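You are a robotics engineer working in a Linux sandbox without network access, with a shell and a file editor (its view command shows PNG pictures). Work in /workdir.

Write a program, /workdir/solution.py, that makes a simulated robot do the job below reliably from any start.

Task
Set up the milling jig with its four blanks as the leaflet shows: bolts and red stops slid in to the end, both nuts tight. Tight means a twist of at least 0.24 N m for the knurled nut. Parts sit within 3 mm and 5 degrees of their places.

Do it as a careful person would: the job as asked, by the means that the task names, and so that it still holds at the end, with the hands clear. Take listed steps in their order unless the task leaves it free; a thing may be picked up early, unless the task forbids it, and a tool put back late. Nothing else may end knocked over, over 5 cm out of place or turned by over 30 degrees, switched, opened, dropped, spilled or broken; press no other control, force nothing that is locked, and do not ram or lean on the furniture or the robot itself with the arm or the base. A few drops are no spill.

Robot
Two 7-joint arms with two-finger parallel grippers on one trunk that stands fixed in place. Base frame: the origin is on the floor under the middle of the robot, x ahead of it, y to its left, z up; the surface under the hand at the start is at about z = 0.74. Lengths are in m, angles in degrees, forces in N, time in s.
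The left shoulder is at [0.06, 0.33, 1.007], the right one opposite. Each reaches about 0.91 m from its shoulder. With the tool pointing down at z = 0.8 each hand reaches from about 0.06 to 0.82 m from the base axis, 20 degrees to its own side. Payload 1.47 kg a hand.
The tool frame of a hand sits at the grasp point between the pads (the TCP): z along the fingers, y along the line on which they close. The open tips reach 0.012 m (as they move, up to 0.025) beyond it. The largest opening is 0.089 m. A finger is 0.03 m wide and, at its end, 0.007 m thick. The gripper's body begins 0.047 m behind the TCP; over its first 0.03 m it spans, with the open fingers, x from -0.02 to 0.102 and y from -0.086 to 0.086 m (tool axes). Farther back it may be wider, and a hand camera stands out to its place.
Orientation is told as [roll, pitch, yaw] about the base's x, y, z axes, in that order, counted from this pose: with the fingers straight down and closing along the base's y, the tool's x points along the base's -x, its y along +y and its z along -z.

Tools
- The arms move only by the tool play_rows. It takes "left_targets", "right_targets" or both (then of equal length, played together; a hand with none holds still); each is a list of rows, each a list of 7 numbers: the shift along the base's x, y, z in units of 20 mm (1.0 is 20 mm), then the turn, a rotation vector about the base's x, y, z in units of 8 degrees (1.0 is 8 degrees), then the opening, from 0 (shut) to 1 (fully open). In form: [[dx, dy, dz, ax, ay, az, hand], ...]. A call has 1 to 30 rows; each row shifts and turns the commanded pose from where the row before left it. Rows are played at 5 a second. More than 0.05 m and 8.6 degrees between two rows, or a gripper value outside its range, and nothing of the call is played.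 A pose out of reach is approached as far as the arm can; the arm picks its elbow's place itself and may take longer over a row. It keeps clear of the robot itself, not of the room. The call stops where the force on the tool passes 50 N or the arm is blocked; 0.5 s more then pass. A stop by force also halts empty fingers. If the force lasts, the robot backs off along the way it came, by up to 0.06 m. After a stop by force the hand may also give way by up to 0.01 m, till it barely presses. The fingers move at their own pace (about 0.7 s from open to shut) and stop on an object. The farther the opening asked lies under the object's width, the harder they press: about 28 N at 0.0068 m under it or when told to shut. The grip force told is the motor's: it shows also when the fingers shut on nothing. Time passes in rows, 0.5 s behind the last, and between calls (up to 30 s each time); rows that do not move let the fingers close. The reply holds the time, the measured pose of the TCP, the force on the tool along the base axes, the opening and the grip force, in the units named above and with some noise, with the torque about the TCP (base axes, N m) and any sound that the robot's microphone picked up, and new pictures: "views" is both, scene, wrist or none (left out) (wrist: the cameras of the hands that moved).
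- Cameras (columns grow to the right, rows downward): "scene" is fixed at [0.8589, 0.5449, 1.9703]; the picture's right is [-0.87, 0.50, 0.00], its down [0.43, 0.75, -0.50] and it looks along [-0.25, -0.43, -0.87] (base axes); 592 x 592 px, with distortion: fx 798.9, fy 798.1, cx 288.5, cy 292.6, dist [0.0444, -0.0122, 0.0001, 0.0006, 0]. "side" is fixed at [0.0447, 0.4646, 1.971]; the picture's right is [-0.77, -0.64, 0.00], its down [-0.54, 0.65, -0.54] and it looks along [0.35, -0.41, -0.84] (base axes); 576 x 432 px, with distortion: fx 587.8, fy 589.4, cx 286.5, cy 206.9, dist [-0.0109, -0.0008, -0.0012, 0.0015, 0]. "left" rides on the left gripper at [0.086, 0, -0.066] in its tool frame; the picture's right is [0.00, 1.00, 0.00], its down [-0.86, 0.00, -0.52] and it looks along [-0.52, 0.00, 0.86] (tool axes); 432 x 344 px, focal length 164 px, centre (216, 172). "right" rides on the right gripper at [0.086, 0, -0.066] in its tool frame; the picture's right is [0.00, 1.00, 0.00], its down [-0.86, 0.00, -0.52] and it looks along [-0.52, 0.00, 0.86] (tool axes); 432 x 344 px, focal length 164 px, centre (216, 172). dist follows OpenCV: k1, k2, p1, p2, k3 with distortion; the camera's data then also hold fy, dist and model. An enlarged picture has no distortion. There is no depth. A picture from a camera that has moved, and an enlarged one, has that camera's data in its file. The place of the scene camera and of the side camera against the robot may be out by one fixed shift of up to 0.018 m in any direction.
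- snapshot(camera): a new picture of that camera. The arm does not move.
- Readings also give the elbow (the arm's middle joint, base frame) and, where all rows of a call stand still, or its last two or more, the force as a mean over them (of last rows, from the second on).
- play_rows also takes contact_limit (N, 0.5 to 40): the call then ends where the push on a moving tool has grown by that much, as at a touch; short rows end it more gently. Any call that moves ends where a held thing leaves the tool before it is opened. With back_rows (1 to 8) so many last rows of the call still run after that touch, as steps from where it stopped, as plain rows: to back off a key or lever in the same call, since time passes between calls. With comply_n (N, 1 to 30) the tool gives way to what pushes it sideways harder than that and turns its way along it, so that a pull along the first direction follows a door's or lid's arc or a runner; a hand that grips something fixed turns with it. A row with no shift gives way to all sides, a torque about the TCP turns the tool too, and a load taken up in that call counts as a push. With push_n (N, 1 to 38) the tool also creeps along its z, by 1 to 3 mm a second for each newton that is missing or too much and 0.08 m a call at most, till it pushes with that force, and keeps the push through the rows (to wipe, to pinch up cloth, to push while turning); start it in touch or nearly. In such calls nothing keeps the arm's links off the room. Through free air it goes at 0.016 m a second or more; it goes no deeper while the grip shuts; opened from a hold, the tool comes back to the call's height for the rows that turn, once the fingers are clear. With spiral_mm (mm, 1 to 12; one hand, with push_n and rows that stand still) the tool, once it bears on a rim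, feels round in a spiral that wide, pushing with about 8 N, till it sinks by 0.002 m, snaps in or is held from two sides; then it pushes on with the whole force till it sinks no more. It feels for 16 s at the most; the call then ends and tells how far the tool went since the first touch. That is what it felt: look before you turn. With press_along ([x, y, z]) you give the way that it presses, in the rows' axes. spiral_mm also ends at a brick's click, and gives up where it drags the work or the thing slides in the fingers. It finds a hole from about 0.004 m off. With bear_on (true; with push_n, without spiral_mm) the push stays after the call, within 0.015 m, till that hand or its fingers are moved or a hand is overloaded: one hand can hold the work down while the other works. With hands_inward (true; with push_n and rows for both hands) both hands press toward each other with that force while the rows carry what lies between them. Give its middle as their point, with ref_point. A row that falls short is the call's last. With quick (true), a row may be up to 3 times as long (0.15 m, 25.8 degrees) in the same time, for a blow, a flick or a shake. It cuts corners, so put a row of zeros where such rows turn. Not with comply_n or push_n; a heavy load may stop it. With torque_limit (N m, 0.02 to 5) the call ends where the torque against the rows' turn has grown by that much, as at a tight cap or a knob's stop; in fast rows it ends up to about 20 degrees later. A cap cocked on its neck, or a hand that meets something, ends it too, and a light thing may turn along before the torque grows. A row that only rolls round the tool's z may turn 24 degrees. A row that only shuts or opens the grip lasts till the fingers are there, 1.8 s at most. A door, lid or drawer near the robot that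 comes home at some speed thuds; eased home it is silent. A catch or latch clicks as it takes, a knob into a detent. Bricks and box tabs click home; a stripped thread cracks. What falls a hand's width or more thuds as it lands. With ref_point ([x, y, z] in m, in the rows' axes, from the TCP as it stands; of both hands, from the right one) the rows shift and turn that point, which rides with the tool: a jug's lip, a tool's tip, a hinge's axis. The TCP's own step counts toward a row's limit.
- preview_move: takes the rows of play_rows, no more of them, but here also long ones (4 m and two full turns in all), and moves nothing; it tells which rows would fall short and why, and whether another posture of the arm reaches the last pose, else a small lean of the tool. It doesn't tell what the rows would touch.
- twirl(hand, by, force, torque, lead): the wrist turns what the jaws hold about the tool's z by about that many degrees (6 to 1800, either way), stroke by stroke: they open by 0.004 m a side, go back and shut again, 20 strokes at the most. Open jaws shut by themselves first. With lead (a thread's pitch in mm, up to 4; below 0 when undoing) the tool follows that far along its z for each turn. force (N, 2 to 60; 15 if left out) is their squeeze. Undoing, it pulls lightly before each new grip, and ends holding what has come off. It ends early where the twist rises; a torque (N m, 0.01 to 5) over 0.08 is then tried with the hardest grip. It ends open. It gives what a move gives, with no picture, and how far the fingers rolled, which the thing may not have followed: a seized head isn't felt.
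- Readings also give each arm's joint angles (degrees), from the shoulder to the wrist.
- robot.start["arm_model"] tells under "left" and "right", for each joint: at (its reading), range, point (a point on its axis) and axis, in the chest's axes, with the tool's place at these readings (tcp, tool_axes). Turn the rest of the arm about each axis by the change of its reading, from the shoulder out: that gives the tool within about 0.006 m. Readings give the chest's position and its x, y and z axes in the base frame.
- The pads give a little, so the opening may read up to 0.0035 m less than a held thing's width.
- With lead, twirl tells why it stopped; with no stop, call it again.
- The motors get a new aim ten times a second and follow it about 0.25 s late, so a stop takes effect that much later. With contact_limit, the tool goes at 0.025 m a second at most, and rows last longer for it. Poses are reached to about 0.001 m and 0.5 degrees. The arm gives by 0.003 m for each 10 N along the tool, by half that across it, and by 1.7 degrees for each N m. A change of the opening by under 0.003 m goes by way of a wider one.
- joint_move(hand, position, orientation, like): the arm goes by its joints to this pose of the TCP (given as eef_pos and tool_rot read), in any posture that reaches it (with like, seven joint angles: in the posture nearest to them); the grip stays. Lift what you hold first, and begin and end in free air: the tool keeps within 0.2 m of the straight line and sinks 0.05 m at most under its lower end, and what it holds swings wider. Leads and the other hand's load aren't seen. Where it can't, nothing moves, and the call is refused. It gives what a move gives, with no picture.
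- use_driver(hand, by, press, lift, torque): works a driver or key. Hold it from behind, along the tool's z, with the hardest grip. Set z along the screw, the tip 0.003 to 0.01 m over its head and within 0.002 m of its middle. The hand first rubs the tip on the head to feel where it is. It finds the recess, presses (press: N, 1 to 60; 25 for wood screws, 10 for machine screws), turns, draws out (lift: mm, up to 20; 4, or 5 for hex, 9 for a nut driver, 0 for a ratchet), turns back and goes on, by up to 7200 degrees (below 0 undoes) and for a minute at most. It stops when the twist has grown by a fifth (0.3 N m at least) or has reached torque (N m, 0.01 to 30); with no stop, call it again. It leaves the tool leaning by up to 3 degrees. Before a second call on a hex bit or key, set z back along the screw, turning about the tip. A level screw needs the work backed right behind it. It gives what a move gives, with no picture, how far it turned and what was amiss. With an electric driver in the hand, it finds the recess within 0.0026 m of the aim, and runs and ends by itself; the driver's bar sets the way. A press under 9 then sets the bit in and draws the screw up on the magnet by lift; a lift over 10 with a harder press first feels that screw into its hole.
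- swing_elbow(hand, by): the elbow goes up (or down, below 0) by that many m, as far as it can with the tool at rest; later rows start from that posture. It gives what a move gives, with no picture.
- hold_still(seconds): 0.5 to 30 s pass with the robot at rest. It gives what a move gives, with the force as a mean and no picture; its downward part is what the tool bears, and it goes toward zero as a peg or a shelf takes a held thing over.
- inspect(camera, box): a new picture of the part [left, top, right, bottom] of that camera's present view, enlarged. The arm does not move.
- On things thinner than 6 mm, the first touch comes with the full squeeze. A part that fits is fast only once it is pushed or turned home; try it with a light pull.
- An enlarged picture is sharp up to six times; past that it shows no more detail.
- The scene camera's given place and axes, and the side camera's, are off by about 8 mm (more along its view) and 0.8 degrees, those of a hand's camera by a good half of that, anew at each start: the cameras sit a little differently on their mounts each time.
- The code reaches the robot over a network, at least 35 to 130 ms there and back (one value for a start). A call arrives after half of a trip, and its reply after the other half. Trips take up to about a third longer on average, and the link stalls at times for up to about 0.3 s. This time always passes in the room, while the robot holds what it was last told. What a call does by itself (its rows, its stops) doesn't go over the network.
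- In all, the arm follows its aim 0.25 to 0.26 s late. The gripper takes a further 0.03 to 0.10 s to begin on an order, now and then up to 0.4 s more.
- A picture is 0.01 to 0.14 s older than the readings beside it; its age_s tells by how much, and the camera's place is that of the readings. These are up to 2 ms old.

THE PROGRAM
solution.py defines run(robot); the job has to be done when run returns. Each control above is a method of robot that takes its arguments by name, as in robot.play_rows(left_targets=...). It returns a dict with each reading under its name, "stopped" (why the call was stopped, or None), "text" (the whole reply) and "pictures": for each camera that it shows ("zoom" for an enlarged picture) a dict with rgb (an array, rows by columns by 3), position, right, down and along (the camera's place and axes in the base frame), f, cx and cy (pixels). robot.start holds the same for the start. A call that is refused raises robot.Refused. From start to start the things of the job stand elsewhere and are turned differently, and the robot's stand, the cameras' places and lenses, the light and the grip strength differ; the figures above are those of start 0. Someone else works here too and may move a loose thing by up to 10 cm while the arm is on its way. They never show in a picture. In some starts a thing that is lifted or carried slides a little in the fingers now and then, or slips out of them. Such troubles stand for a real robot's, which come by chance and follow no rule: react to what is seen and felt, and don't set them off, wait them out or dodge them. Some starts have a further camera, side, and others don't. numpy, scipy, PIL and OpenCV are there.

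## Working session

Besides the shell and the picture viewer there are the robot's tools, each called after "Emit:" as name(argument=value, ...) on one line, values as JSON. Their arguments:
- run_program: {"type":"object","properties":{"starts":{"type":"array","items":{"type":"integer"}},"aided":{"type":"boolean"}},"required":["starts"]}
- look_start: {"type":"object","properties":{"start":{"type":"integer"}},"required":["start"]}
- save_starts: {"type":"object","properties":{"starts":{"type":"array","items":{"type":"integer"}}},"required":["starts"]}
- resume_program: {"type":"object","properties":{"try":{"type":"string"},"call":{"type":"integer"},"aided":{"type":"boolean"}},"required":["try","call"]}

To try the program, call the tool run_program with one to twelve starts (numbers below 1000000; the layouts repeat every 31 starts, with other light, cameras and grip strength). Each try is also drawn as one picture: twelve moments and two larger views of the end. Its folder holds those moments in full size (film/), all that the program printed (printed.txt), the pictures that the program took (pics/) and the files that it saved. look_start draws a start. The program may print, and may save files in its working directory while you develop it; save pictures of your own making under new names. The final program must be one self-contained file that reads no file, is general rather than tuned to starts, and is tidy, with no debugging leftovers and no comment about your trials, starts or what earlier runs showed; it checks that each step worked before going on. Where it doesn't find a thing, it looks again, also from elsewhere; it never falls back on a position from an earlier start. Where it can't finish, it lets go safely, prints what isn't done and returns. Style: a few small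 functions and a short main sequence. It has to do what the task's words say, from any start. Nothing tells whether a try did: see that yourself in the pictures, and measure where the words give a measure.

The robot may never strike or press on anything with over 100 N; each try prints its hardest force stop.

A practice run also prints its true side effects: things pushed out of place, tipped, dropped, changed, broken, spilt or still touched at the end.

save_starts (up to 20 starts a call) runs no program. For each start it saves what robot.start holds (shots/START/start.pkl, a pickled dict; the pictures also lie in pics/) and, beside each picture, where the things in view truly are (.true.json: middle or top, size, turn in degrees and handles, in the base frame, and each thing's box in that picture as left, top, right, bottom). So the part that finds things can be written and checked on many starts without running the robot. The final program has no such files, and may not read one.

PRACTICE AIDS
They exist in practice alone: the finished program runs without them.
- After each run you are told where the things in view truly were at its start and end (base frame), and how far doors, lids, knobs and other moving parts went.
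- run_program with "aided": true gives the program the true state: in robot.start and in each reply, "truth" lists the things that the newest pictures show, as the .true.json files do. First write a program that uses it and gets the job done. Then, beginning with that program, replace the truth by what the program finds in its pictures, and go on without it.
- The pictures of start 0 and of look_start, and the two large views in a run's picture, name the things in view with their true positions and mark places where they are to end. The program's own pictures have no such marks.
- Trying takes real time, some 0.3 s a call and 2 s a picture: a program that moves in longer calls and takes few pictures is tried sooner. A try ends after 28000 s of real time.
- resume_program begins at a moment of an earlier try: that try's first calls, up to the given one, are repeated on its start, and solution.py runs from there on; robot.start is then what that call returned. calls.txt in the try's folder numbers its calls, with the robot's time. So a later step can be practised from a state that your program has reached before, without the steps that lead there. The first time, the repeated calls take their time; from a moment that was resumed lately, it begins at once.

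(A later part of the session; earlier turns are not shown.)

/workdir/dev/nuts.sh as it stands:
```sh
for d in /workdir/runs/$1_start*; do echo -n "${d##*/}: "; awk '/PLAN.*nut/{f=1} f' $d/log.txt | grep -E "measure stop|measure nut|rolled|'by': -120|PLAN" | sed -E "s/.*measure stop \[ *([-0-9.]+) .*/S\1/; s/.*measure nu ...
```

Emit:
run_program(starts=[195,197,198,199,200,201,202,203,204,205,206,219])

```text
start 195: the program ran to its end; ended at 1276 s after 540 calls; force stops 0; side effects: none; picture: runs/035_start195/film.png
truly, at the start (base frame, m): bronze liner middle [0.441, 0.221, 0.757], turned 64.0 degrees; flanged blank middle [0.605, 0.305, 0.771], turned -4.0 degrees; bronze liner middle [0.679, 0.318, 0.757], turned -82.0 degrees; flanged blank middle [0.639, 0.419, 0.771], turned -101.0 degrees; bronze liner middle [0.838, 0.352, 0.757], turned 25.0 degrees; flanged blank middle [0.689, 0.2, 0.771], turned -73.0 degrees; bronze liner middle [0.552, 0.512, 0.757], turned -1.0 degrees; flanged blank middle [0.387, 0.351, 0.771], turned -77.0 degrees; slot bolt middle [0.585, -0.115, 0.79], turned -60.0 degrees; slot stop middle [0.725, 0.067, 0.76], turned 138.0 degrees; bridge clamp middle [0.428, -0.429, 0.747], turned -154.0 degrees; thick washer middle [0.415, -0.025, 0.744], turned -178.0 degrees; slot bolt middle [0.658, -0.207, 0.79], turned -95.0 degrees; slot stop middle [0.547, -0.202, 0.76], turned -84.0 degrees; bridge clamp middle [0.803, -0.227, 0.747], turned -66.0 degrees; thick washer middle [0.478, -0.163, 0.744], turned -2.0 degrees
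truly, at the end (base frame, m): bronze liner middle [0.59, 0.055, 0.777], turned 45.0 degrees; flanged blank middle [0.59, 0.235, 0.791], turned -24.0 degrees; bronze liner middle [0.59, 0.145, 0.777], turned -103.0 degrees; flanged blank middle [0.591, 0.055, 0.791], turned -141.0 degrees; bronze liner middle [0.59, 0.235, 0.777], turned 6.0 degrees; flanged blank middle [0.59, 0.145, 0.791], turned -83.0 degrees; bronze liner middle [0.59, -0.035, 0.777], turned -63.0 degrees; flanged blank middle [0.59, -0.035, 0.791], turned -117.0 degrees; slot bolt middle [0.59, 0.19, 0.811], turned -94.0 degrees; slot stop middle [0.553, 0.01, 0.78], turned -91.0 degrees; bridge clamp middle [0.589, 0.19, 0.829], turned -90.0 degrees; thick washer middle [0.589, 0.19, 0.84], turned -148.0 degrees; slot bolt middle [0.59, 0.01, 0.811], turned -94.0 degrees; slot stop middle [0.553, 0.19, 0.78], turned -91.0 degrees; bridge clamp middle [0.589, 0.01, 0.829], turned -90.0 degrees; thick washer middle [0.589, 0.01, 0.84], turned 19.0 degrees
The jig is set up.

start 197: the program ran to its end; ended at 1143 s after 469 calls; force stops 0; side effects: none; picture: runs/035_start197/film.png
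truly, at the start (base frame, m): bronze liner middle [0.321, 0.048, 0.757], turned 58.0 degrees; flanged blank middle [0.517, 0.198, 0.771], turned 29.0 degrees; bronze liner middle [0.273, 0.324, 0.757], turned 43.0 degrees; flanged blank middle [0.554, 0.294, 0.771], turned -149.0 degrees; bronze liner middle [0.739, 0.322, 0.757], turned -75.0 degrees; flanged blank middle [0.633, 0.001, 0.771], turned -4.0 degrees; bronze liner middle [0.465, 0.317, 0.757], turned 77.0 degrees; flanged blank middle [0.613, 0.086, 0.771], turned -165.0 degrees; slot bolt middle [0.572, -0.289, 0.79], turned -118.0 degrees; slot stop middle [0.663, -0.122, 0.76], turned -86.0 degrees; bridge clamp middle [0.433, -0.445, 0.747], turned 168.0 degrees; thick washer middle [0.623, -0.455, 0.744], turned -32.0 degrees; slot bolt middle [0.643, -0.279, 0.79], turned -61.0 degrees; slot stop middle [0.611, -0.208, 0.76], turned -106.0 degrees; bridge clamp middle [0.45, -0.365, 0.747], turned -176.0 degrees; thick washer middle [0.531, -0.448, 0.744], turned 82.0 degrees
truly, at the end (base frame, m): bronze liner middle [0.54, -0.185, 0.777], turned 48.0 degrees; flanged blank middle [0.54, -0.006, 0.791], turned 9.0 degrees; bronze liner middle [0.54, 0.085, 0.777], turned 92.0 degrees; flanged blank middle [0.54, 0.084, 0.791], turned -180.0 degrees; bronze liner middle [0.54, -0.006, 0.777], turned -134.0 degrees; flanged blank middle [0.54, -0.185, 0.791], turned 6.0 degrees; bronze liner middle [0.541, -0.095, 0.777], turned 37.0 degrees; flanged blank middle [0.54, -0.095, 0.791], turned 175.0 degrees; slot bolt middle [0.54, 0.04, 0.811], turned -94.0 degrees; slot stop middle [0.503, 0.04, 0.78], turned -90.0 degrees; bridge clamp middle [0.539, -0.14, 0.829], turned -90.0 degrees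; thick washer middle [0.54, 0.04, 0.84], turned 16.0 degrees; slot bolt middle [0.54, -0.14, 0.811], turned -94.0 degrees; slot stop middle [0.503, -0.14, 0.78], turned -91.0 degrees; bridge clamp middle [0.54, 0.04, 0.829], turned -90.0 degrees; thick washer middle [0.539, -0.14, 0.84], turned 124.0 degrees
The jig is set up.

start 198: the program ran to its end; ended at 1254 s after 539 calls; force stops 0; side effects: none; picture: runs/035_start198/film.png
truly, at the start (base frame, m): bronze liner middle [0.337, 0.011, 0.757], turned 100.0 degrees; flanged blank middle [0.612, 0.116, 0.771], turned 17.0 degrees; bronze liner middle [0.412, -0.026, 0.757], turned 13.0 degrees; flanged blank middle [0.645, 0.229, 0.771], turned 93.0 degrees; bronze liner middle [0.461, 0.362, 0.757], turned 41.0 degrees; flanged blank middle [0.5, 0.171, 0.771], turned -101.0 degrees; bronze liner middle [0.538, 0.363, 0.757], turned 0.0 degrees; flanged blank middle [0.622, -0.064, 0.771], turned 12.0 degrees; slot bolt middle [0.6, -0.386, 0.79], turned -85.0 degrees; slot stop middle [0.629, -0.241, 0.76], turned -129.0 degrees; bridge clamp middle [0.713, -0.359, 0.747], turned 21.0 degrees; thick washer middle [0.646, -0.142, 0.744], turned -53.0 degrees; slot bolt middle [0.54, -0.362, 0.79], turned -120.0 degrees; slot stop middle [0.57, -0.441, 0.76], turned -119.0 degrees; bridge clamp middle [0.71, -0.536, 0.747], turned -6.0 degrees; thick washer middle [0.396, -0.271, 0.744], turned 144.0 degrees
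truly, at the end (base frame, m): bronze liner middle [0.541, -0.195, 0.777], turned 96.0 degrees; flanged blank middle [0.54, -0.106, 0.791], turned -4.0 degrees; bronze liner middle [0.541, -0.284, 0.777], turned 23.0 degrees; flanged blank middle [0.54, -0.016, 0.791], turned 62.0 degrees; bronze liner middle [0.54, -0.105, 0.777], turned -9.0 degrees; flanged blank middle [0.541, -0.194, 0.791], turned -110.0 degrees; bronze liner middle [0.54, -0.016, 0.777], turned -40.0 degrees; flanged blank middle [0.541, -0.284, 0.791], turned 22.0 degrees; slot bolt middle [0.54, -0.06, 0.811], turned -94.0 degrees; slot stop middle [0.503, -0.24, 0.78], turned -91.0 degrees; bridge clamp middle [0.54, -0.06, 0.829], turned 90.0 degrees; thick washer middle [0.54, -0.24, 0.84], turned -51.0 degrees; slot bolt middle [0.54, -0.24, 0.811], turned -94.0 degrees; slot stop middle [0.503, -0.06, 0.78], turned -91.0 degrees; bridge clamp middle [0.54, -0.239, 0.829], turned 90.0 degrees; thick washer middle [0.54, -0.06, 0.84], turned 162.0 degrees
Trouble: a liner slipped out of the right hand
Trouble: the right hand no longer finds a washer where it was
Trouble: a nut slipped out of the right hand
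The jig is set up.

start 199: the program ran to its end; ended at 1259 s after 528 calls; force stops 0; side effects: none; picture: runs/035_start199/film.png
truly, at the start (base frame, m): bronze liner middle [0.384, 0.167, 0.757], turned -108.0 degrees; flanged blank middle [0.59, 0.443, 0.771], turned 109.0 degrees; bronze liner middle [0.481, 0.254, 0.757], turned 100.0 degrees; flanged blank middle [0.574, 0.261, 0.771], turned -103.0 degrees; bronze liner middle [0.38, 0.401, 0.757], turned 143.0 degrees; flanged blank middle [0.611, 0.113, 0.771], turned -142.0 degrees; bronze liner middle [0.491, 0.455, 0.757], turned -151.0 degrees; flanged blank middle [0.748, 0.296, 0.771], turned 46.0 degrees; slot bolt middle [0.733, -0.225, 0.79], turned -92.0 degrees; slot stop middle [0.609, -0.237, 0.76], turned -47.0 degrees; bridge clamp middle [0.308, -0.295, 0.747], turned -177.0 degrees; thick washer middle [0.409, -0.306, 0.744], turned 115.0 degrees; slot bolt middle [0.626, -0.344, 0.79], turned -60.0 degrees; slot stop middle [0.487, -0.261, 0.76], turned -109.0 degrees; bridge clamp middle [0.508, -0.53, 0.747], turned -115.0 degrees; thick washer middle [0.474, -0.426, 0.744], turned -135.0 degrees
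truly, at the end (base frame, m): bronze liner middle [0.541, -0.185, 0.777], turned -115.0 degrees; flanged blank middle [0.541, -0.005, 0.791], turned 59.0 degrees; bronze liner middle [0.541, 0.085, 0.777], turned 80.0 degrees; flanged blank middle [0.541, -0.184, 0.791], turned -143.0 degrees; bronze liner middle [0.541, -0.095, 0.777], turned 84.0 degrees; flanged blank middle [0.54, -0.095, 0.791], turned -162.0 degrees; bronze liner middle [0.54, -0.005, 0.777], turned 149.0 degrees; flanged blank middle [0.54, 0.085, 0.791], turned 26.0 degrees; slot bolt middle [0.54, -0.14, 0.811], turned -94.0 degrees; slot stop middle [0.503, 0.04, 0.78], turned -91.0 degrees; bridge clamp middle [0.54, -0.14, 0.829], turned -89.0 degrees; thick washer middle [0.54, -0.14, 0.84], turned 133.0 degrees; slot bolt middle [0.54, 0.04, 0.811], turned -92.0 degrees; slot stop middle [0.503, -0.14, 0.78], turned -91.0 degrees; bridge clamp middle [0.54, 0.04, 0.829], turned -90.0 degrees; thick washer middle [0.54, 0.039, 0.84], turned -85.0 degrees
The jig is set up.

start 200: the program ran to its end; ended at 1169 s after 501 calls; force stops 0; side effects: none; picture: runs/035_start200/film.png
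truly, at the start (base frame, m): bronze liner middle [0.659, -0.099, 0.757], turned -122.0 degrees; flanged blank middle [0.605, 0.096, 0.771], turned -113.0 degrees; bronze liner middle [0.46, 0.295, 0.757], turned 4.0 degrees; flanged blank middle [0.325, 0.087, 0.771], turned -69.0 degrees; bronze liner middle [0.474, 0.367, 0.757], turned -68.0 degrees; flanged blank middle [0.645, -0.006, 0.771], turned -175.0 degrees; bronze liner middle [0.556, 0.38, 0.757], turned -63.0 degrees; flanged blank middle [0.655, 0.228, 0.771], turned -129.0 degrees; slot bolt middle [0.681, -0.2, 0.79], turned -84.0 degrees; slot stop middle [0.439, -0.33, 0.76], turned -77.0 degrees; bridge clamp middle [0.581, -0.459, 0.747], turned -63.0 degrees; thick washer middle [0.383, -0.25, 0.744], turned 37.0 degrees; slot bolt middle [0.66, -0.381, 0.79], turned -125.0 degrees; slot stop middle [0.669, -0.292, 0.76], turned -86.0 degrees; bridge clamp middle [0.476, -0.581, 0.747], turned 81.0 degrees; thick washer middle [0.625, -0.231, 0.744], turned 76.0 degrees
truly, at the end (base frame, m): bronze liner middle [0.541, -0.235, 0.777], turned -102.0 degrees; flanged blank middle [0.54, 0.035, 0.791], turned -123.0 degrees; bronze liner middle [0.54, -0.145, 0.777], turned -35.0 degrees; flanged blank middle [0.54, -0.145, 0.791], turned -88.0 degrees; bronze liner middle [0.54, -0.055, 0.777], turned -118.0 degrees; flanged blank middle [0.541, -0.235, 0.791], turned -165.0 degrees; bronze liner middle [0.54, 0.035, 0.777], turned -103.0 degrees; flanged blank middle [0.541, -0.055, 0.791], turned -158.0 degrees; slot bolt middle [0.539, -0.19, 0.811], turned -94.0 degrees; slot stop middle [0.503, -0.01, 0.78], turned -91.0 degrees; bridge clamp middle [0.538, -0.19, 0.829], turned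 -90.0 degrees; thick washer middle [0.539, -0.011, 0.84], turned 79.0 degrees; slot bolt middle [0.54, -0.01, 0.811], turned -92.0 degrees; slot stop middle [0.502, -0.19, 0.78], turned -91.0 degrees; bridge clamp middle [0.539, -0.01, 0.829], turned 90.0 degrees; thick washer middle [0.538, -0.19, 0.84], turned 77.0 degrees
Trouble: the right hand no longer holds a washer as it took it
The jig is set up.

start 201: the program ran to its end; ended at 1309 s after 552 calls; force stops 0; side effects: none; picture: runs/035_start201/film.png
truly, at the start (base frame, m): bronze liner middle [0.355, 0.109, 0.757], turned 104.0 degrees; flanged blank middle [0.421, -0.032, 0.771], turned 164.0 degrees; bronze liner middle [0.397, 0.308, 0.757], turned 38.0 degrees; flanged blank middle [0.719, 0.45, 0.771], turned -7.0 degrees; bronze liner middle [0.524, 0.484, 0.757], turned -168.0 degrees; flanged blank middle [0.68, -0.013, 0.771], turned 119.0 degrees; bronze liner middle [0.561, 0.404, 0.757], turned -139.0 degrees; flanged blank middle [0.368, 0.408, 0.771], turned 59.0 degrees; slot bolt middle [0.665, -0.179, 0.79], turned -88.0 degrees; slot stop middle [0.708, -0.103, 0.76], turned 17.0 degrees; bridge clamp middle [0.388, -0.461, 0.747], turned -19.0 degrees; thick washer middle [0.658, -0.266, 0.744], turned 176.0 degrees; slot bolt middle [0.585, -0.271, 0.79], turned -81.0 degrees; slot stop middle [0.5, -0.166, 0.76], turned -81.0 degrees; bridge clamp middle [0.607, -0.362, 0.747], turned -97.0 degrees; thick washer middle [0.42, -0.173, 0.744], turned 166.0 degrees
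truly, at the end (base frame, m): bronze liner middle [0.59, -0.085, 0.777], turned 95.0 degrees; flanged blank middle [0.59, 0.004, 0.791], turned 174.0 degrees; bronze liner middle [0.59, 0.095, 0.777], turned 4.0 degrees; flanged blank middle [0.591, 0.095, 0.791], turned -37.0 degrees; bronze liner middle [0.59, 0.185, 0.777], turned 151.0 degrees; flanged blank middle [0.59, 0.185, 0.791], turned 119.0 degrees; bronze liner middle [0.59, 0.005, 0.777], turned -180.0 degrees; flanged blank middle [0.59, -0.086, 0.791], turned 9.0 degrees; slot bolt middle [0.59, 0.14, 0.811], turned -94.0 degrees; slot stop middle [0.552, -0.04, 0.78], turned -90.0 degrees; bridge clamp middle [0.589, -0.039, 0.829], turned 89.0 degrees; thick washer middle [0.589, -0.04, 0.84], turned -174.0 degrees; slot bolt middle [0.589, -0.04, 0.811], turned -94.0 degrees; slot stop middle [0.553, 0.14, 0.78], turned -91.0 degrees; bridge clamp middle [0.59, 0.14, 0.829], turned -91.0 degrees; thick washer middle [0.59, 0.14, 0.84], turned -179.0 degrees
Trouble: the right hand no longer holds a stop as it took it
Trouble: a clamp slipped out of the right hand
Trouble: a nut slipped out of the right hand
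The jig is set up.

start 202: the program ran to its end; ended at 1524 s after 665 calls; force stops 0; side effects: none; picture: runs/035_start202/film.png
truly, at the start (base frame, m): bronze liner middle [0.534, 0.03, 0.757], turned -39.0 degrees; flanged blank middle [0.441, 0.372, 0.771], turned 5.0 degrees; bronze liner middle [0.448, 0.245, 0.757], turned 96.0 degrees; flanged blank middle [0.896, 0.293, 0.771], turned -149.0 degrees; bronze liner middle [0.803, 0.055, 0.757], turned 50.0 degrees; flanged blank middle [0.633, 0.27, 0.771], turned 22.0 degrees; bronze liner middle [0.532, 0.121, 0.757], turned 7.0 degrees; flanged blank middle [0.63, 0.514, 0.771], turned -167.0 degrees; slot bolt middle [0.76, -0.216, 0.79], turned -96.0 degrees; slot stop middle [0.597, -0.204, 0.76], turned -109.0 degrees; bridge clamp middle [0.756, -0.449, 0.747], turned -124.0 degrees; thick washer middle [0.81, -0.044, 0.744], turned 49.0 degrees; slot bolt middle [0.754, -0.287, 0.79], turned -106.0 degrees; slot stop middle [0.651, -0.269, 0.76], turned -94.0 degrees; bridge clamp middle [0.642, -0.431, 0.747], turned 44.0 degrees; thick washer middle [0.51, -0.035, 0.744], turned 144.0 degrees
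truly, at the end (base frame, m): bronze liner middle [0.69, -0.134, 0.777], turned -25.0 degrees; flanged blank middle [0.691, -0.045, 0.791], turned -25.0 degrees; bronze liner middle [0.691, 0.045, 0.777], turned 75.0 degrees; flanged blank middle [0.69, 0.135, 0.791], turned -169.0 degrees; bronze liner middle [0.69, 0.135, 0.777], turned 59.0 degrees; flanged blank middle [0.691, -0.135, 0.791], turned 12.0 degrees; bronze liner middle [0.691, -0.045, 0.777], turned -14.0 degrees; flanged blank middle [0.691, 0.046, 0.791], turned -66.0 degrees; slot bolt middle [0.69, -0.09, 0.811], turned -94.0 degrees; slot stop middle [0.653, 0.09, 0.78], turned -91.0 degrees; bridge clamp middle [0.69, 0.09, 0.829], turned -90.0 degrees; thick washer middle [0.689, -0.089, 0.84], turned 48.0 degrees; slot bolt middle [0.69, 0.09, 0.811], turned -94.0 degrees; slot stop middle [0.653, -0.09, 0.78], turned -91.0 degrees; bridge clamp middle [0.689, -0.089, 0.829], turned 90.0 degrees; thick washer middle [0.69, 0.09, 0.84], turned 163.0 degrees
Trouble: a pin slipped out of the right hand
Trouble: a liner slipped out of the right hand
Trouble: a blank slipped out of the right hand
Trouble: a blank slipped out of the left hand
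Trouble: a nut slipped out of the right hand
The jig is set up.

start 203: the program ran to its end; ended at 1190 s after 486 calls; force stops 0; side effects: none; picture: runs/035_start203/film.png
truly, at the start (base frame, m): bronze liner middle [0.382, 0.339, 0.757], turned 31.0 degrees; flanged blank middle [0.554, 0.215, 0.771], turned 57.0 degrees; bronze liner middle [0.659, 0.457, 0.757], turned 80.0 degrees; flanged blank middle [0.459, 0.174, 0.771], turned -16.0 degrees; bronze liner middle [0.54, 0.488, 0.757], turned 12.0 degrees; flanged blank middle [0.571, 0.388, 0.771], turned -10.0 degrees; bronze liner middle [0.497, 0.297, 0.757], turned 90.0 degrees; flanged blank middle [0.66, 0.351, 0.771], turned -64.0 degrees; slot bolt middle [0.744, -0.109, 0.79], turned -68.0 degrees; slot stop middle [0.72, -0.215, 0.76], turned -11.0 degrees; bridge clamp middle [0.566, -0.251, 0.747], turned -118.0 degrees; thick washer middle [0.436, 0.077, 0.744], turned -84.0 degrees; slot bolt middle [0.665, -0.222, 0.79], turned -88.0 degrees; slot stop middle [0.718, -0.29, 0.76], turned -51.0 degrees; bridge clamp middle [0.871, -0.21, 0.747], turned -62.0 degrees; thick washer middle [0.619, -0.431, 0.744], turned -174.0 degrees
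truly, at the end (base frame, m): bronze liner middle [0.59, -0.135, 0.777], turned -19.0 degrees; flanged blank middle [0.59, 0.134, 0.791], turned 47.0 degrees; bronze liner middle [0.59, 0.045, 0.777], turned 29.0 degrees; flanged blank middle [0.591, -0.135, 0.791], turned -36.0 degrees; bronze liner middle [0.59, 0.135, 0.777], turned -29.0 degrees; flanged blank middle [0.59, 0.045, 0.791], turned -50.0 degrees; bronze liner middle [0.59, -0.046, 0.777], turned 49.0 degrees; flanged blank middle [0.59, -0.046, 0.791], turned -104.0 degrees; slot bolt middle [0.59, -0.09, 0.811], turned -94.0 degrees; slot stop middle [0.553, 0.09, 0.78], turned -90.0 degrees; bridge clamp middle [0.59, 0.09, 0.829], turned -90.0 degrees; thick washer middle [0.59, -0.091, 0.84], turned -103.0 degrees; slot bolt middle [0.59, 0.09, 0.811], turned -94.0 degrees; slot stop middle [0.553, -0.09, 0.78], turned -91.0 degrees; bridge clamp middle [0.589, -0.09, 0.829], turned -90.0 degrees; thick washer middle [0.59, 0.09, 0.84], turned -124.0 degrees
The jig is set up.

start 204: the program ran to its end; ended at 1159 s after 474 calls; force stops 0; side effects: none; picture: runs/035_start204/film.png
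truly, at the start (base frame, m): bronze liner middle [0.407, 0.189, 0.757], turned -159.0 degrees; flanged blank middle [0.641, 0.219, 0.771], turned -35.0 degrees; bronze liner middle [0.551, 0.24, 0.757], turned -175.0 degrees; flanged blank middle [0.728, -0.044, 0.771], turned 70.0 degrees; bronze liner middle [0.627, 0.311, 0.757], turned -79.0 degrees; flanged blank middle [0.708, 0.116, 0.771], turned -5.0 degrees; bronze liner middle [0.735, 0.434, 0.757], turned 17.0 degrees; flanged blank middle [0.425, -0.015, 0.771], turned 179.0 degrees; slot bolt middle [0.79, -0.301, 0.79], turned -119.0 degrees; slot stop middle [0.73, -0.212, 0.76], turned -69.0 degrees; bridge clamp middle [0.648, -0.494, 0.747], turned 56.0 degrees; thick washer middle [0.454, -0.114, 0.744], turned -72.0 degrees; slot bolt middle [0.638, -0.271, 0.79], turned -87.0 degrees; slot stop middle [0.54, -0.34, 0.76], turned -102.0 degrees; bridge clamp middle [0.821, -0.427, 0.747], turned 144.0 degrees; thick washer middle [0.79, -0.121, 0.744], turned -78.0 degrees
truly, at the end (base frame, m): bronze liner middle [0.64, -0.185, 0.777], turned -169.0 degrees; flanged blank middle [0.641, -0.005, 0.791], turned -55.0 degrees; bronze liner middle [0.64, -0.095, 0.777], turned 165.0 degrees; flanged blank middle [0.641, -0.095, 0.791], turned 50.0 degrees; bronze liner middle [0.64, 0.085, 0.777], turned -29.0 degrees; flanged blank middle [0.641, 0.085, 0.791], turned -15.0 degrees; bronze liner middle [0.641, -0.005, 0.777], turned -24.0 degrees; flanged blank middle [0.64, -0.184, 0.791], turned 168.0 degrees; slot bolt middle [0.64, -0.14, 0.811], turned -94.0 degrees; slot stop middle [0.603, -0.14, 0.78], turned -91.0 degrees; bridge clamp middle [0.639, 0.04, 0.829], turned 89.0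 degrees; thick washer middle [0.639, 0.041, 0.84], turned -73.0 degrees; slot bolt middle [0.639, 0.04, 0.811], turned -94.0 degrees; slot stop middle [0.602, 0.04, 0.78], turned -90.0 degrees; bridge clamp middle [0.639, -0.139, 0.829], turned 89.0 degrees; thick washer middle [0.639, -0.14, 0.84], turned -80.0 degrees
The jig is set up.

start 205: the program ran to its end; ended at 1213 s after 512 calls; force stops 0; side effects: none; picture: runs/035_start205/film.png
truly, at the start (base frame, m): bronze liner middle [0.406, -0.182, 0.757], turned -109.0 degrees; flanged blank middle [0.578, 0.228, 0.771], turned -4.0 degrees; bronze liner middle [0.508, 0.233, 0.757], turned 89.0 degrees; flanged blank middle [0.309, 0.129, 0.771], turned 31.0 degrees; bronze liner middle [0.404, 0.286, 0.757], turned -128.0 degrees; flanged blank middle [0.607, 0.012, 0.771], turned 53.0 degrees; bronze liner middle [0.632, 0.35, 0.757], turned -129.0 degrees; flanged blank middle [0.597, 0.101, 0.771], turned -2.0 degrees; slot bolt middle [0.648, -0.197, 0.79], turned -90.0 degrees; slot stop middle [0.715, -0.236, 0.76], turned -117.0 degrees; bridge clamp middle [0.403, -0.303, 0.747], turned -22.0 degrees; thick washer middle [0.757, -0.291, 0.744], turned -20.0 degrees; slot bolt middle [0.602, -0.394, 0.79], turned -110.0 degrees; slot stop middle [0.572, -0.328, 0.76], turned 55.0 degrees; bridge clamp middle [0.639, -0.46, 0.747], turned 20.0 degrees; thick washer middle [0.492, -0.338, 0.744], turned 68.0 degrees
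truly, at the end (base frame, m): bronze liner middle [0.54, -0.235, 0.777], turned -90.0 degrees; flanged blank middle [0.541, -0.055, 0.791], turned -34.0 degrees; bronze liner middle [0.54, 0.035, 0.777], turned 69.0 degrees; flanged blank middle [0.54, -0.144, 0.791], turned 108.0 degrees; bronze liner middle [0.541, -0.055, 0.777], turned -168.0 degrees; flanged blank middle [0.541, -0.235, 0.791], turned 70.0 degrees; bronze liner middle [0.54, -0.144, 0.777], turned 176.0 degrees; flanged blank middle [0.54, 0.035, 0.791], turned -12.0 degrees; slot bolt middle [0.539, -0.01, 0.811], turned -94.0 degrees; slot stop middle [0.502, -0.01, 0.78], turned -91.0 degrees; bridge clamp middle [0.54, -0.19, 0.829], turned -90.0 degrees; thick washer middle [0.54, -0.19, 0.84], turned -26.0 degrees; slot bolt middle [0.54, -0.19, 0.811], turned -94.0 degrees; slot stop middle [0.503, -0.19, 0.78], turned -91.0 degrees; bridge clamp middle [0.539, -0.01, 0.829], turned 90.0 degrees; thick washer middle [0.539, -0.01, 0.84], turned 97.0 degrees
Trouble: a blank slipped out of the right hand
Trouble: the right hand no longer finds a washer where it was
The jig is set up.

start 206: the program ran to its end; ended at 1137 s after 463 calls; force stops 0; side effects: none; picture: runs/035_start206/film.png
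truly, at the start (base frame, m): bronze liner middle [0.323, 0.418, 0.757], turned -12.0 degrees; flanged blank middle [0.397, 0.086, 0.771], turned -164.0 degrees; bronze liner middle [0.669, 0.168, 0.757], turned 122.0 degrees; flanged blank middle [0.486, 0.354, 0.771], turned -47.0 degrees; bronze liner middle [0.619, 0.32, 0.757], turned -52.0 degrees; flanged blank middle [0.625, -0.014, 0.771], turned -19.0 degrees; bronze liner middle [0.664, 0.474, 0.757], turned 61.0 degrees; flanged blank middle [0.755, 0.383, 0.771], turned -70.0 degrees; slot bolt middle [0.638, -0.154, 0.79], turned -124.0 degrees; slot stop middle [0.48, -0.188, 0.76], turned -105.0 degrees; bridge clamp middle [0.567, -0.358, 0.747], turned -87.0 degrees; thick washer middle [0.626, 0.083, 0.744], turned 98.0 degrees; slot bolt middle [0.694, -0.257, 0.79], turned -83.0 degrees; slot stop middle [0.565, -0.183, 0.76], turned -79.0 degrees; bridge clamp middle [0.36, -0.133, 0.747], turned 26.0 degrees; thick washer middle [0.604, -0.25, 0.744], turned -159.0 degrees
truly, at the end (base frame, m): bronze liner middle [0.541, -0.085, 0.777], turned -74.0 degrees; flanged blank middle [0.541, 0.095, 0.791], turned -164.0 degrees; bronze liner middle [0.54, 0.006, 0.777], turned 102.0 degrees; flanged blank middle [0.54, 0.005, 0.791], turned -87.0 degrees; bronze liner middle [0.541, 0.095, 0.777], turned -81.0 degrees; flanged blank middle [0.541, -0.085, 0.791], turned -29.0 degrees; bronze liner middle [0.54, 0.185, 0.777], turned 30.0 degrees; flanged blank middle [0.541, 0.185, 0.791], turned -99.0 degrees; slot bolt middle [0.539, 0.14, 0.811], turned -94.0 degrees; slot stop middle [0.502, 0.14, 0.78], turned -91.0 degrees; bridge clamp middle [0.539, -0.04, 0.829], turned -90.0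 degrees; thick washer middle [0.539, -0.04, 0.84], turned 71.0 degrees; slot bolt middle [0.54, -0.04, 0.811], turned -94.0 degrees; slot stop middle [0.503, -0.04, 0.78], turned -91.0 degrees; bridge clamp middle [0.539, 0.141, 0.829], turned 90.0 degrees; thick washer middle [0.538, 0.141, 0.84], turned -118.0 degrees
The jig is set up.

start 219: the program ran to its end; ended at 1130 s after 466 calls; force stops 0; side effects: none; picture: runs/035_start219/film.png
truly, at the start (base frame, m): bronze liner middle [0.667, 0.107, 0.757], turned -17.0 degrees; flanged blank middle [0.627, 0.306, 0.771], turned -65.0 degrees; bronze liner middle [0.438, 0.278, 0.757], turned -66.0 degrees; flanged blank middle [0.397, 0.457, 0.771], turned 81.0 degrees; bronze liner middle [0.743, 0.422, 0.757], turned -132.0 degrees; flanged blank middle [0.676, 0.63, 0.771], turned -148.0 degrees; bronze liner middle [0.534, 0.594, 0.757], turned -155.0 degrees; flanged blank middle [0.606, 0.46, 0.771], turned -167.0 degrees; slot bolt middle [0.697, -0.113, 0.79], turned -66.0 degrees; slot stop middle [0.592, -0.132, 0.76], turned -103.0 degrees; bridge clamp middle [0.388, -0.038, 0.747], turned -49.0 degrees; thick washer middle [0.695, -0.039, 0.744], turned 68.0 degrees; slot bolt middle [0.677, -0.184, 0.79], turned -95.0 degrees; slot stop middle [0.477, -0.143, 0.76], turned 52.0 degrees; bridge clamp middle [0.362, -0.13, 0.747], turned -2.0 degrees; thick washer middle [0.52, -0.383, 0.744], turned -179.0 degrees
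truly, at the end (base frame, m): bronze liner middle [0.59, 0.236, 0.777], turned -57.0 degrees; flanged blank middle [0.59, 0.236, 0.791], turned -75.0 degrees; bronze liner middle [0.59, 0.145, 0.777], turned -86.0 degrees; flanged blank middle [0.59, 0.145, 0.791], turned 40.0 degrees; bronze liner middle [0.589, 0.055, 0.777], turned -172.0 degrees; flanged blank middle [0.59, 0.055, 0.791], turned 152.0 degrees; bronze liner middle [0.591, -0.035, 0.777], turned 135.0 degrees; flanged blank middle [0.591, -0.035, 0.791], turned 143.0 degrees; slot bolt middle [0.589, 0.01, 0.811], turned -94.0 degrees; slot stop middle [0.552, 0.01, 0.78], turned -91.0 degrees; bridge clamp middle [0.59, 0.19, 0.829], turned -90.0 degrees; thick washer middle [0.59, 0.19, 0.84], turned 88.0 degrees; slot bolt middle [0.59, 0.19, 0.811], turned -93.0 degrees; slot stop middle [0.553, 0.19, 0.78], turned -91.0 degrees; bridge clamp middle [0.589, 0.01, 0.829], turned 90.0 degrees; thick washer middle [0.589, 0.01, 0.84], turned -138.0 degrees
The jig is set up.
```

```bash
cd /workdir && cp solution.py dev/good_035.py && rm -rf dev/src_035 && cp -r src dev/src_035 && bash dev/nuts.sh 035 | cut -c1-200; sed -n 1,214p src/a_shapes.py
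```

```text
035_start195: || r850 r850 r106 r11 S-0.5 n-6. n-0.4 | r850 r850 r106 r2 S-0.6 S-0.1 n0.23 
035_start197: | r850 r850 r141 r1 S-0.7 n-6.1 n0.07 | r850 r850 r113 r1 S-0.7 S-0.2 n0.10 
035_start198: | r850 r850 r113 r16 S-0.8 n-6. n-0.2 ||| r850 r850 r88 r1 S-0.4 n-6. n-0.2 
035_start199: | r850 r850 r106 r1 S0.45 n6.43 n0.05 || r850 r850 r112 r1 S-0.5 n6.08 n-0.1 
035_start200: | r850 r850 r113 r1 S-0.0 n-0.0 n0.37 | r850 r850 r112 r2 S-1.1 S-1.0 S-0.9 n-1.1 
035_start201: | r850 r850 r115 r1 S-0.5 n-6. n-0.2 || r850 r850 r111 r17 S-1.0 S-0.9 n-0.3 
035_start202: || r850 r850 r80 r2 S-0.8 S-0.4 n-0.3 ||| r850 r850 r107 r1 S-0.5 n-6. n-0.2 
035_start203: | r850 r850 r141 r1 S-0.7 n5.53 n0.24 | r850 r850 r88 r1 S-0.5 n-6.1 n0.30 
035_start204: | r850 r850 r88 r2 S-0.6 n6.62 n-0.0 | r850 r850 r106 r1 S-0.5 n-6.8 n0.21 
035_start205: | r850 r850 r87 r1 S-1.0 S-0.8 n-0.6 | r850 r850 r112 r17 S-0.5 n-6. n-0.0 
035_start206: | r850 r850 r164 r17 S-1.3 S-1.3 S-0.6 n-0.8 | r850 r850 r115 r1 S-0.2 n4.02 n-0.1 
035_start219: | r850 r850 r107 r11 S-0.5 n-6. n0.06 | r850 r850 r106 r22 S-1.3 S-1.1 S-2.1 n-1.5 
"""Set up the milling jig: bolts, stops, pin, liners, blanks, clamps, washers and nuts.

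Everything is found with the two hand cameras, by fitting the edges of known shapes.
Poses are 4 x 4 matrices, lengths are in m and angles in degrees.
"""
from contextlib import suppress
from copy import copy
from dataclasses import dataclass, replace
from functools import cache, cached_property
from itertools import islice, product

import cv2
import numpy as np
from numpy.linalg import inv, norm
from scipy.ndimage import map_coordinates, maximum_filter
from scipy.spatial import KDTree
from scipy.spatial.transform import Rotation

TABLE = 0.74
UP = np.array([0.0, 0.0, 1.0])
DOWN = np.diag([-1.0, 1.0, -1.0, 1.0])


# ---------------------------------------------------------------- poses

def at(x=0.0, y=0.0, z=0.0, yaw=0.0, pitch=0.0, roll=0.0):
    pose = np.eye(4)
    pose[:3, :3] = Rotation.from_euler("xyz", [roll, pitch, yaw], degrees=True).as_matrix()
    pose[:3, 3] = x, y, z
    return pose


def angles(pose):
    """Yaw, pitch and roll."""
    (a, _, _), (b, _, _), (c, d, e) = pose[:3, :3]
    return np.degrees(np.arctan2([b, -c, d], [a, np.hypot(a, b), e]))


def apply(pose, points):
    return np.asarray(points) @ pose[:3, :3].T + pose[:3, 3]


def twisted(pose, twist):
    """The pose after a small shift and turn (radians) along the base axes, about its own origin."""
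    result = pose.copy()
    result[:3, :3] = Rotation.from_rotvec(twist[3:]).as_matrix() @ pose[:3, :3]
    result[:3, 3] += twist[:3]
    return result


def twist_between(a, b):
    return np.r_[(b - a)[:3, 3], Rotation.from_matrix(b[:3, :3] @ a[:3, :3].T).as_rotvec()]


def apart(a, b):
    """Distance between two poses, seen from above."""
    return norm(a[:2, 3] - b[:2, 3])


def tilt(pose):
    """Angle between a pose's z and the vertical."""
    return np.degrees(np.arccos(np.clip(pose[2, 2], -1, 1)))


def wrapped(angle):
    return (angle + 180) % 360 - 180


def ramp(value, low, high):
    return np.clip((value - low) / (high - low), 0, 1)


# ---------------------------------------------------------------- shapes

def segment(a, b):
    """Rows of point and direction along a straight edge."""
    a, b = np.array(a, float), np.array(b, float)
    count = int(np.clip(norm(b - a) / 0.0015, 3, 60))
    points = a + np.outer((np.arange(count) + 0.5) / count, b - a)
    return np.hstack([points, np.tile((b - a) / norm(b - a), (count, 1))])


def circle(radius, z, x=0.0, y=0.0):
    """Rows of point and direction along a level circle."""
    turn = np.linspace(0, 2 * np.pi, int(np.clip(radius * 4000, 24, 72)), endpoint=False)
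    c, s, zero = np.cos(turn), np.sin(turn), 0 * turn
    return np.c_[x + radius * c, y + radius * s, z + zero, -s, c, zero]


def spaced(low, high, step):
    return np.linspace(low, high, int(np.ceil((high - low) / step)) + 1)


def inner(low, high):
    """Places between these bounds at which a finger can get a hold."""
    return spaced(low + 0.005, high - 0.005, 0.013) if high - low > 0.017 else [(low + high) / 2]


class Box:
    def __init__(self, x, y, z):
        self.low, self.high = np.array([x, y, z], float).T

    @cached_property
    def wire(self):
        corners = list(product(*zip(self.low, self.high)))
        return np.vstack([segment(corners[i], corners[i | bit])
                          for i in range(8) for bit in (1, 2, 4) if not i & bit])

    def edges(self, eye):
        return self.wire

    def crossing(self, points, rays, inset):
        ends = np.stack([(self.low + inset - points) / rays, (self.high - inset - points) / rays])
        return ends.min(0).max(1), ends.max(0).min(1)

    def skin(self, step):
        grid = np.array(list(product(*(spaced(a, b, step) for a, b in zip(self.low, self.high)))))
        return grid[((grid == self.low) | (grid == self.high)).any(1)]

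    def pinches(self, up):
        for way in np.eye(3):
            marks = [[(a + b) / 2] if across else inner(a, b) for a, b, across in zip(self.low, self.high, way)]
            yield from ((point, way, (self.high - self.low) @ way) for point in product(*marks))


class Cylinder:
    def __init__(self, radius, z):
        self.radius, self.z = radius, np.array(z, float)
        self.rims = [circle(radius, height) for height in z]

    def edges(self, eye):
        half = np.arccos(min(1.0, self.radius / (norm(eye[:2]) + 1e-9)))
        turns = np.arctan2(eye[1], eye[0]) + np.array([-half, half])
        sides = self.radius * np.c_[np.cos(turns), np.sin(turns)]
        return np.vstack(self.rims + [segment([*xy, self.z[0]], [*xy, self.z[1]]) for xy in sides])

    def crossing(self, points, rays, inset):
        a, b = (rays[:, :2] ** 2).sum(1), (points[:, :2] * rays[:, :2]).sum(1)
        c = (points[:, :2] ** 2).sum(1) - (self.radius - inset) ** 2
        root = np.sqrt(np.maximum(b * b - a * c, 0))
        ends = ((self.z + [inset, -inset])[:, None] - points[:, 2]) / rays[:, 2]
        return np.maximum((-b - root) / a, ends.min(0)), np.minimum((root - b) / a, ends.max(0))

    def skin(self, step):
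        rings = [(self.radius, z) for z in spaced(*self.z, step)]
        rings += product(spaced(0, self.radius, step)[:-1], self.z)
        return np.array([(r * np.cos(t), r * np.sin(t), z) for r, z in rings
                         for t in spaced(0, 2 * np.pi, step / max(r, 1e-6))])

    def pinches(self, up):
        level = np.degrees(np.arctan2(up[0], -up[1]))
        for z, turn in product(inner(*self.z), (0, 45, 90, 135) if abs(up[2]) > 0.95 else [0]):
            yield (0, 0, z + 0.0015 * up[2]), at(yaw=level + turn)[:3, 0], 2 * self.radius


def hidden(solids, points, eye, inset):
    """Which points the solids hide from the eye."""
    result = np.zeros(len(points), bool)
    for solid in solids:
        enter, leave = solid.crossing(points, eye - points + 1e-9, inset)
        result |= np.minimum(leave, 1) > np.maximum(enter, 0) + 1e-9
    return result


@dataclass(eq=False)
class Shape:
    name: str
    colour: str
    solids: list
    marks: list = ()        # further edges: bores and chamfers
    period: int = 0         # it looks the same after this turn about z; 0 if it is round
    count: int = 0
    level: float = 0.0      # the height at which its colour shows best from above
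    grip: tuple = ()        # x and z of the fingertips when it is held
    widths: tuple = ()      # its width there: along y, then along x
    tilts: tuple = ()       # pitch and roll of each way in which it can lie
    settles: float = 0.0    # let go with this tilt, it falls flat by itself
    spacing: float = 0.006  # of the points that stand for its skin

    def edges(self, eye):
        """The edges that can be seen from a point of the shape's own frame."""
        edges = np.vstack([solid.edges(eye) for solid in self.solids] + list(self.marks))
        return edges[~hidden(self.solids, edges[:, :3], eye, 0.0002)]

    @cached_property
    def skin(self):
        return np.vstack([solid.skin(self.spacing) for solid in self.solids])

    @cached_property
    def height(self):
        return max((solid.skin(1)[:, 2].max() for solid in self.solids), default=0)

    @cached_property
    def attitudes(self):
        """It turned in all ways, in even steps, with its middle at the origin."""
        middle = UP * self.height / 2
        step = np.degrees(0.009 / norm(self.skin - middle, axis=1).max())
        spins = range(0, self.period or 1, 180 if self is BOLT else 30)
        return [at(yaw=yaw, pitch=pitch) @ at(*-middle, spin)
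                for pitch in spaced(0, 90 if self in (PIN, LINER, CLAMP, WASHER) else 180, step)
                for yaw in spaced(0, 360, step / max(np.sin(np.radians(pitch)), 1e-3))[1:] for spin in spins]

    def resting(self, pose):
        """The shape turned like this pose, on the table, with its middle over the origin."""
        turned = at(*-pose[:3, 3]) @ pose
        x, y, _ = apply(turned, UP * self.height / 2)
        return at(-x, -y, TABLE + max(0, -apply(turned, self.skin)[:, 2].min())) @ turned

    @cached_property
    def rests(self):
        """It upright, and then in each way in which it can lie."""
        return [Thing(self, self.resting(at(pitch=pitch, roll=roll))) for pitch, roll in ((0, 0), *self.tilts)]
```

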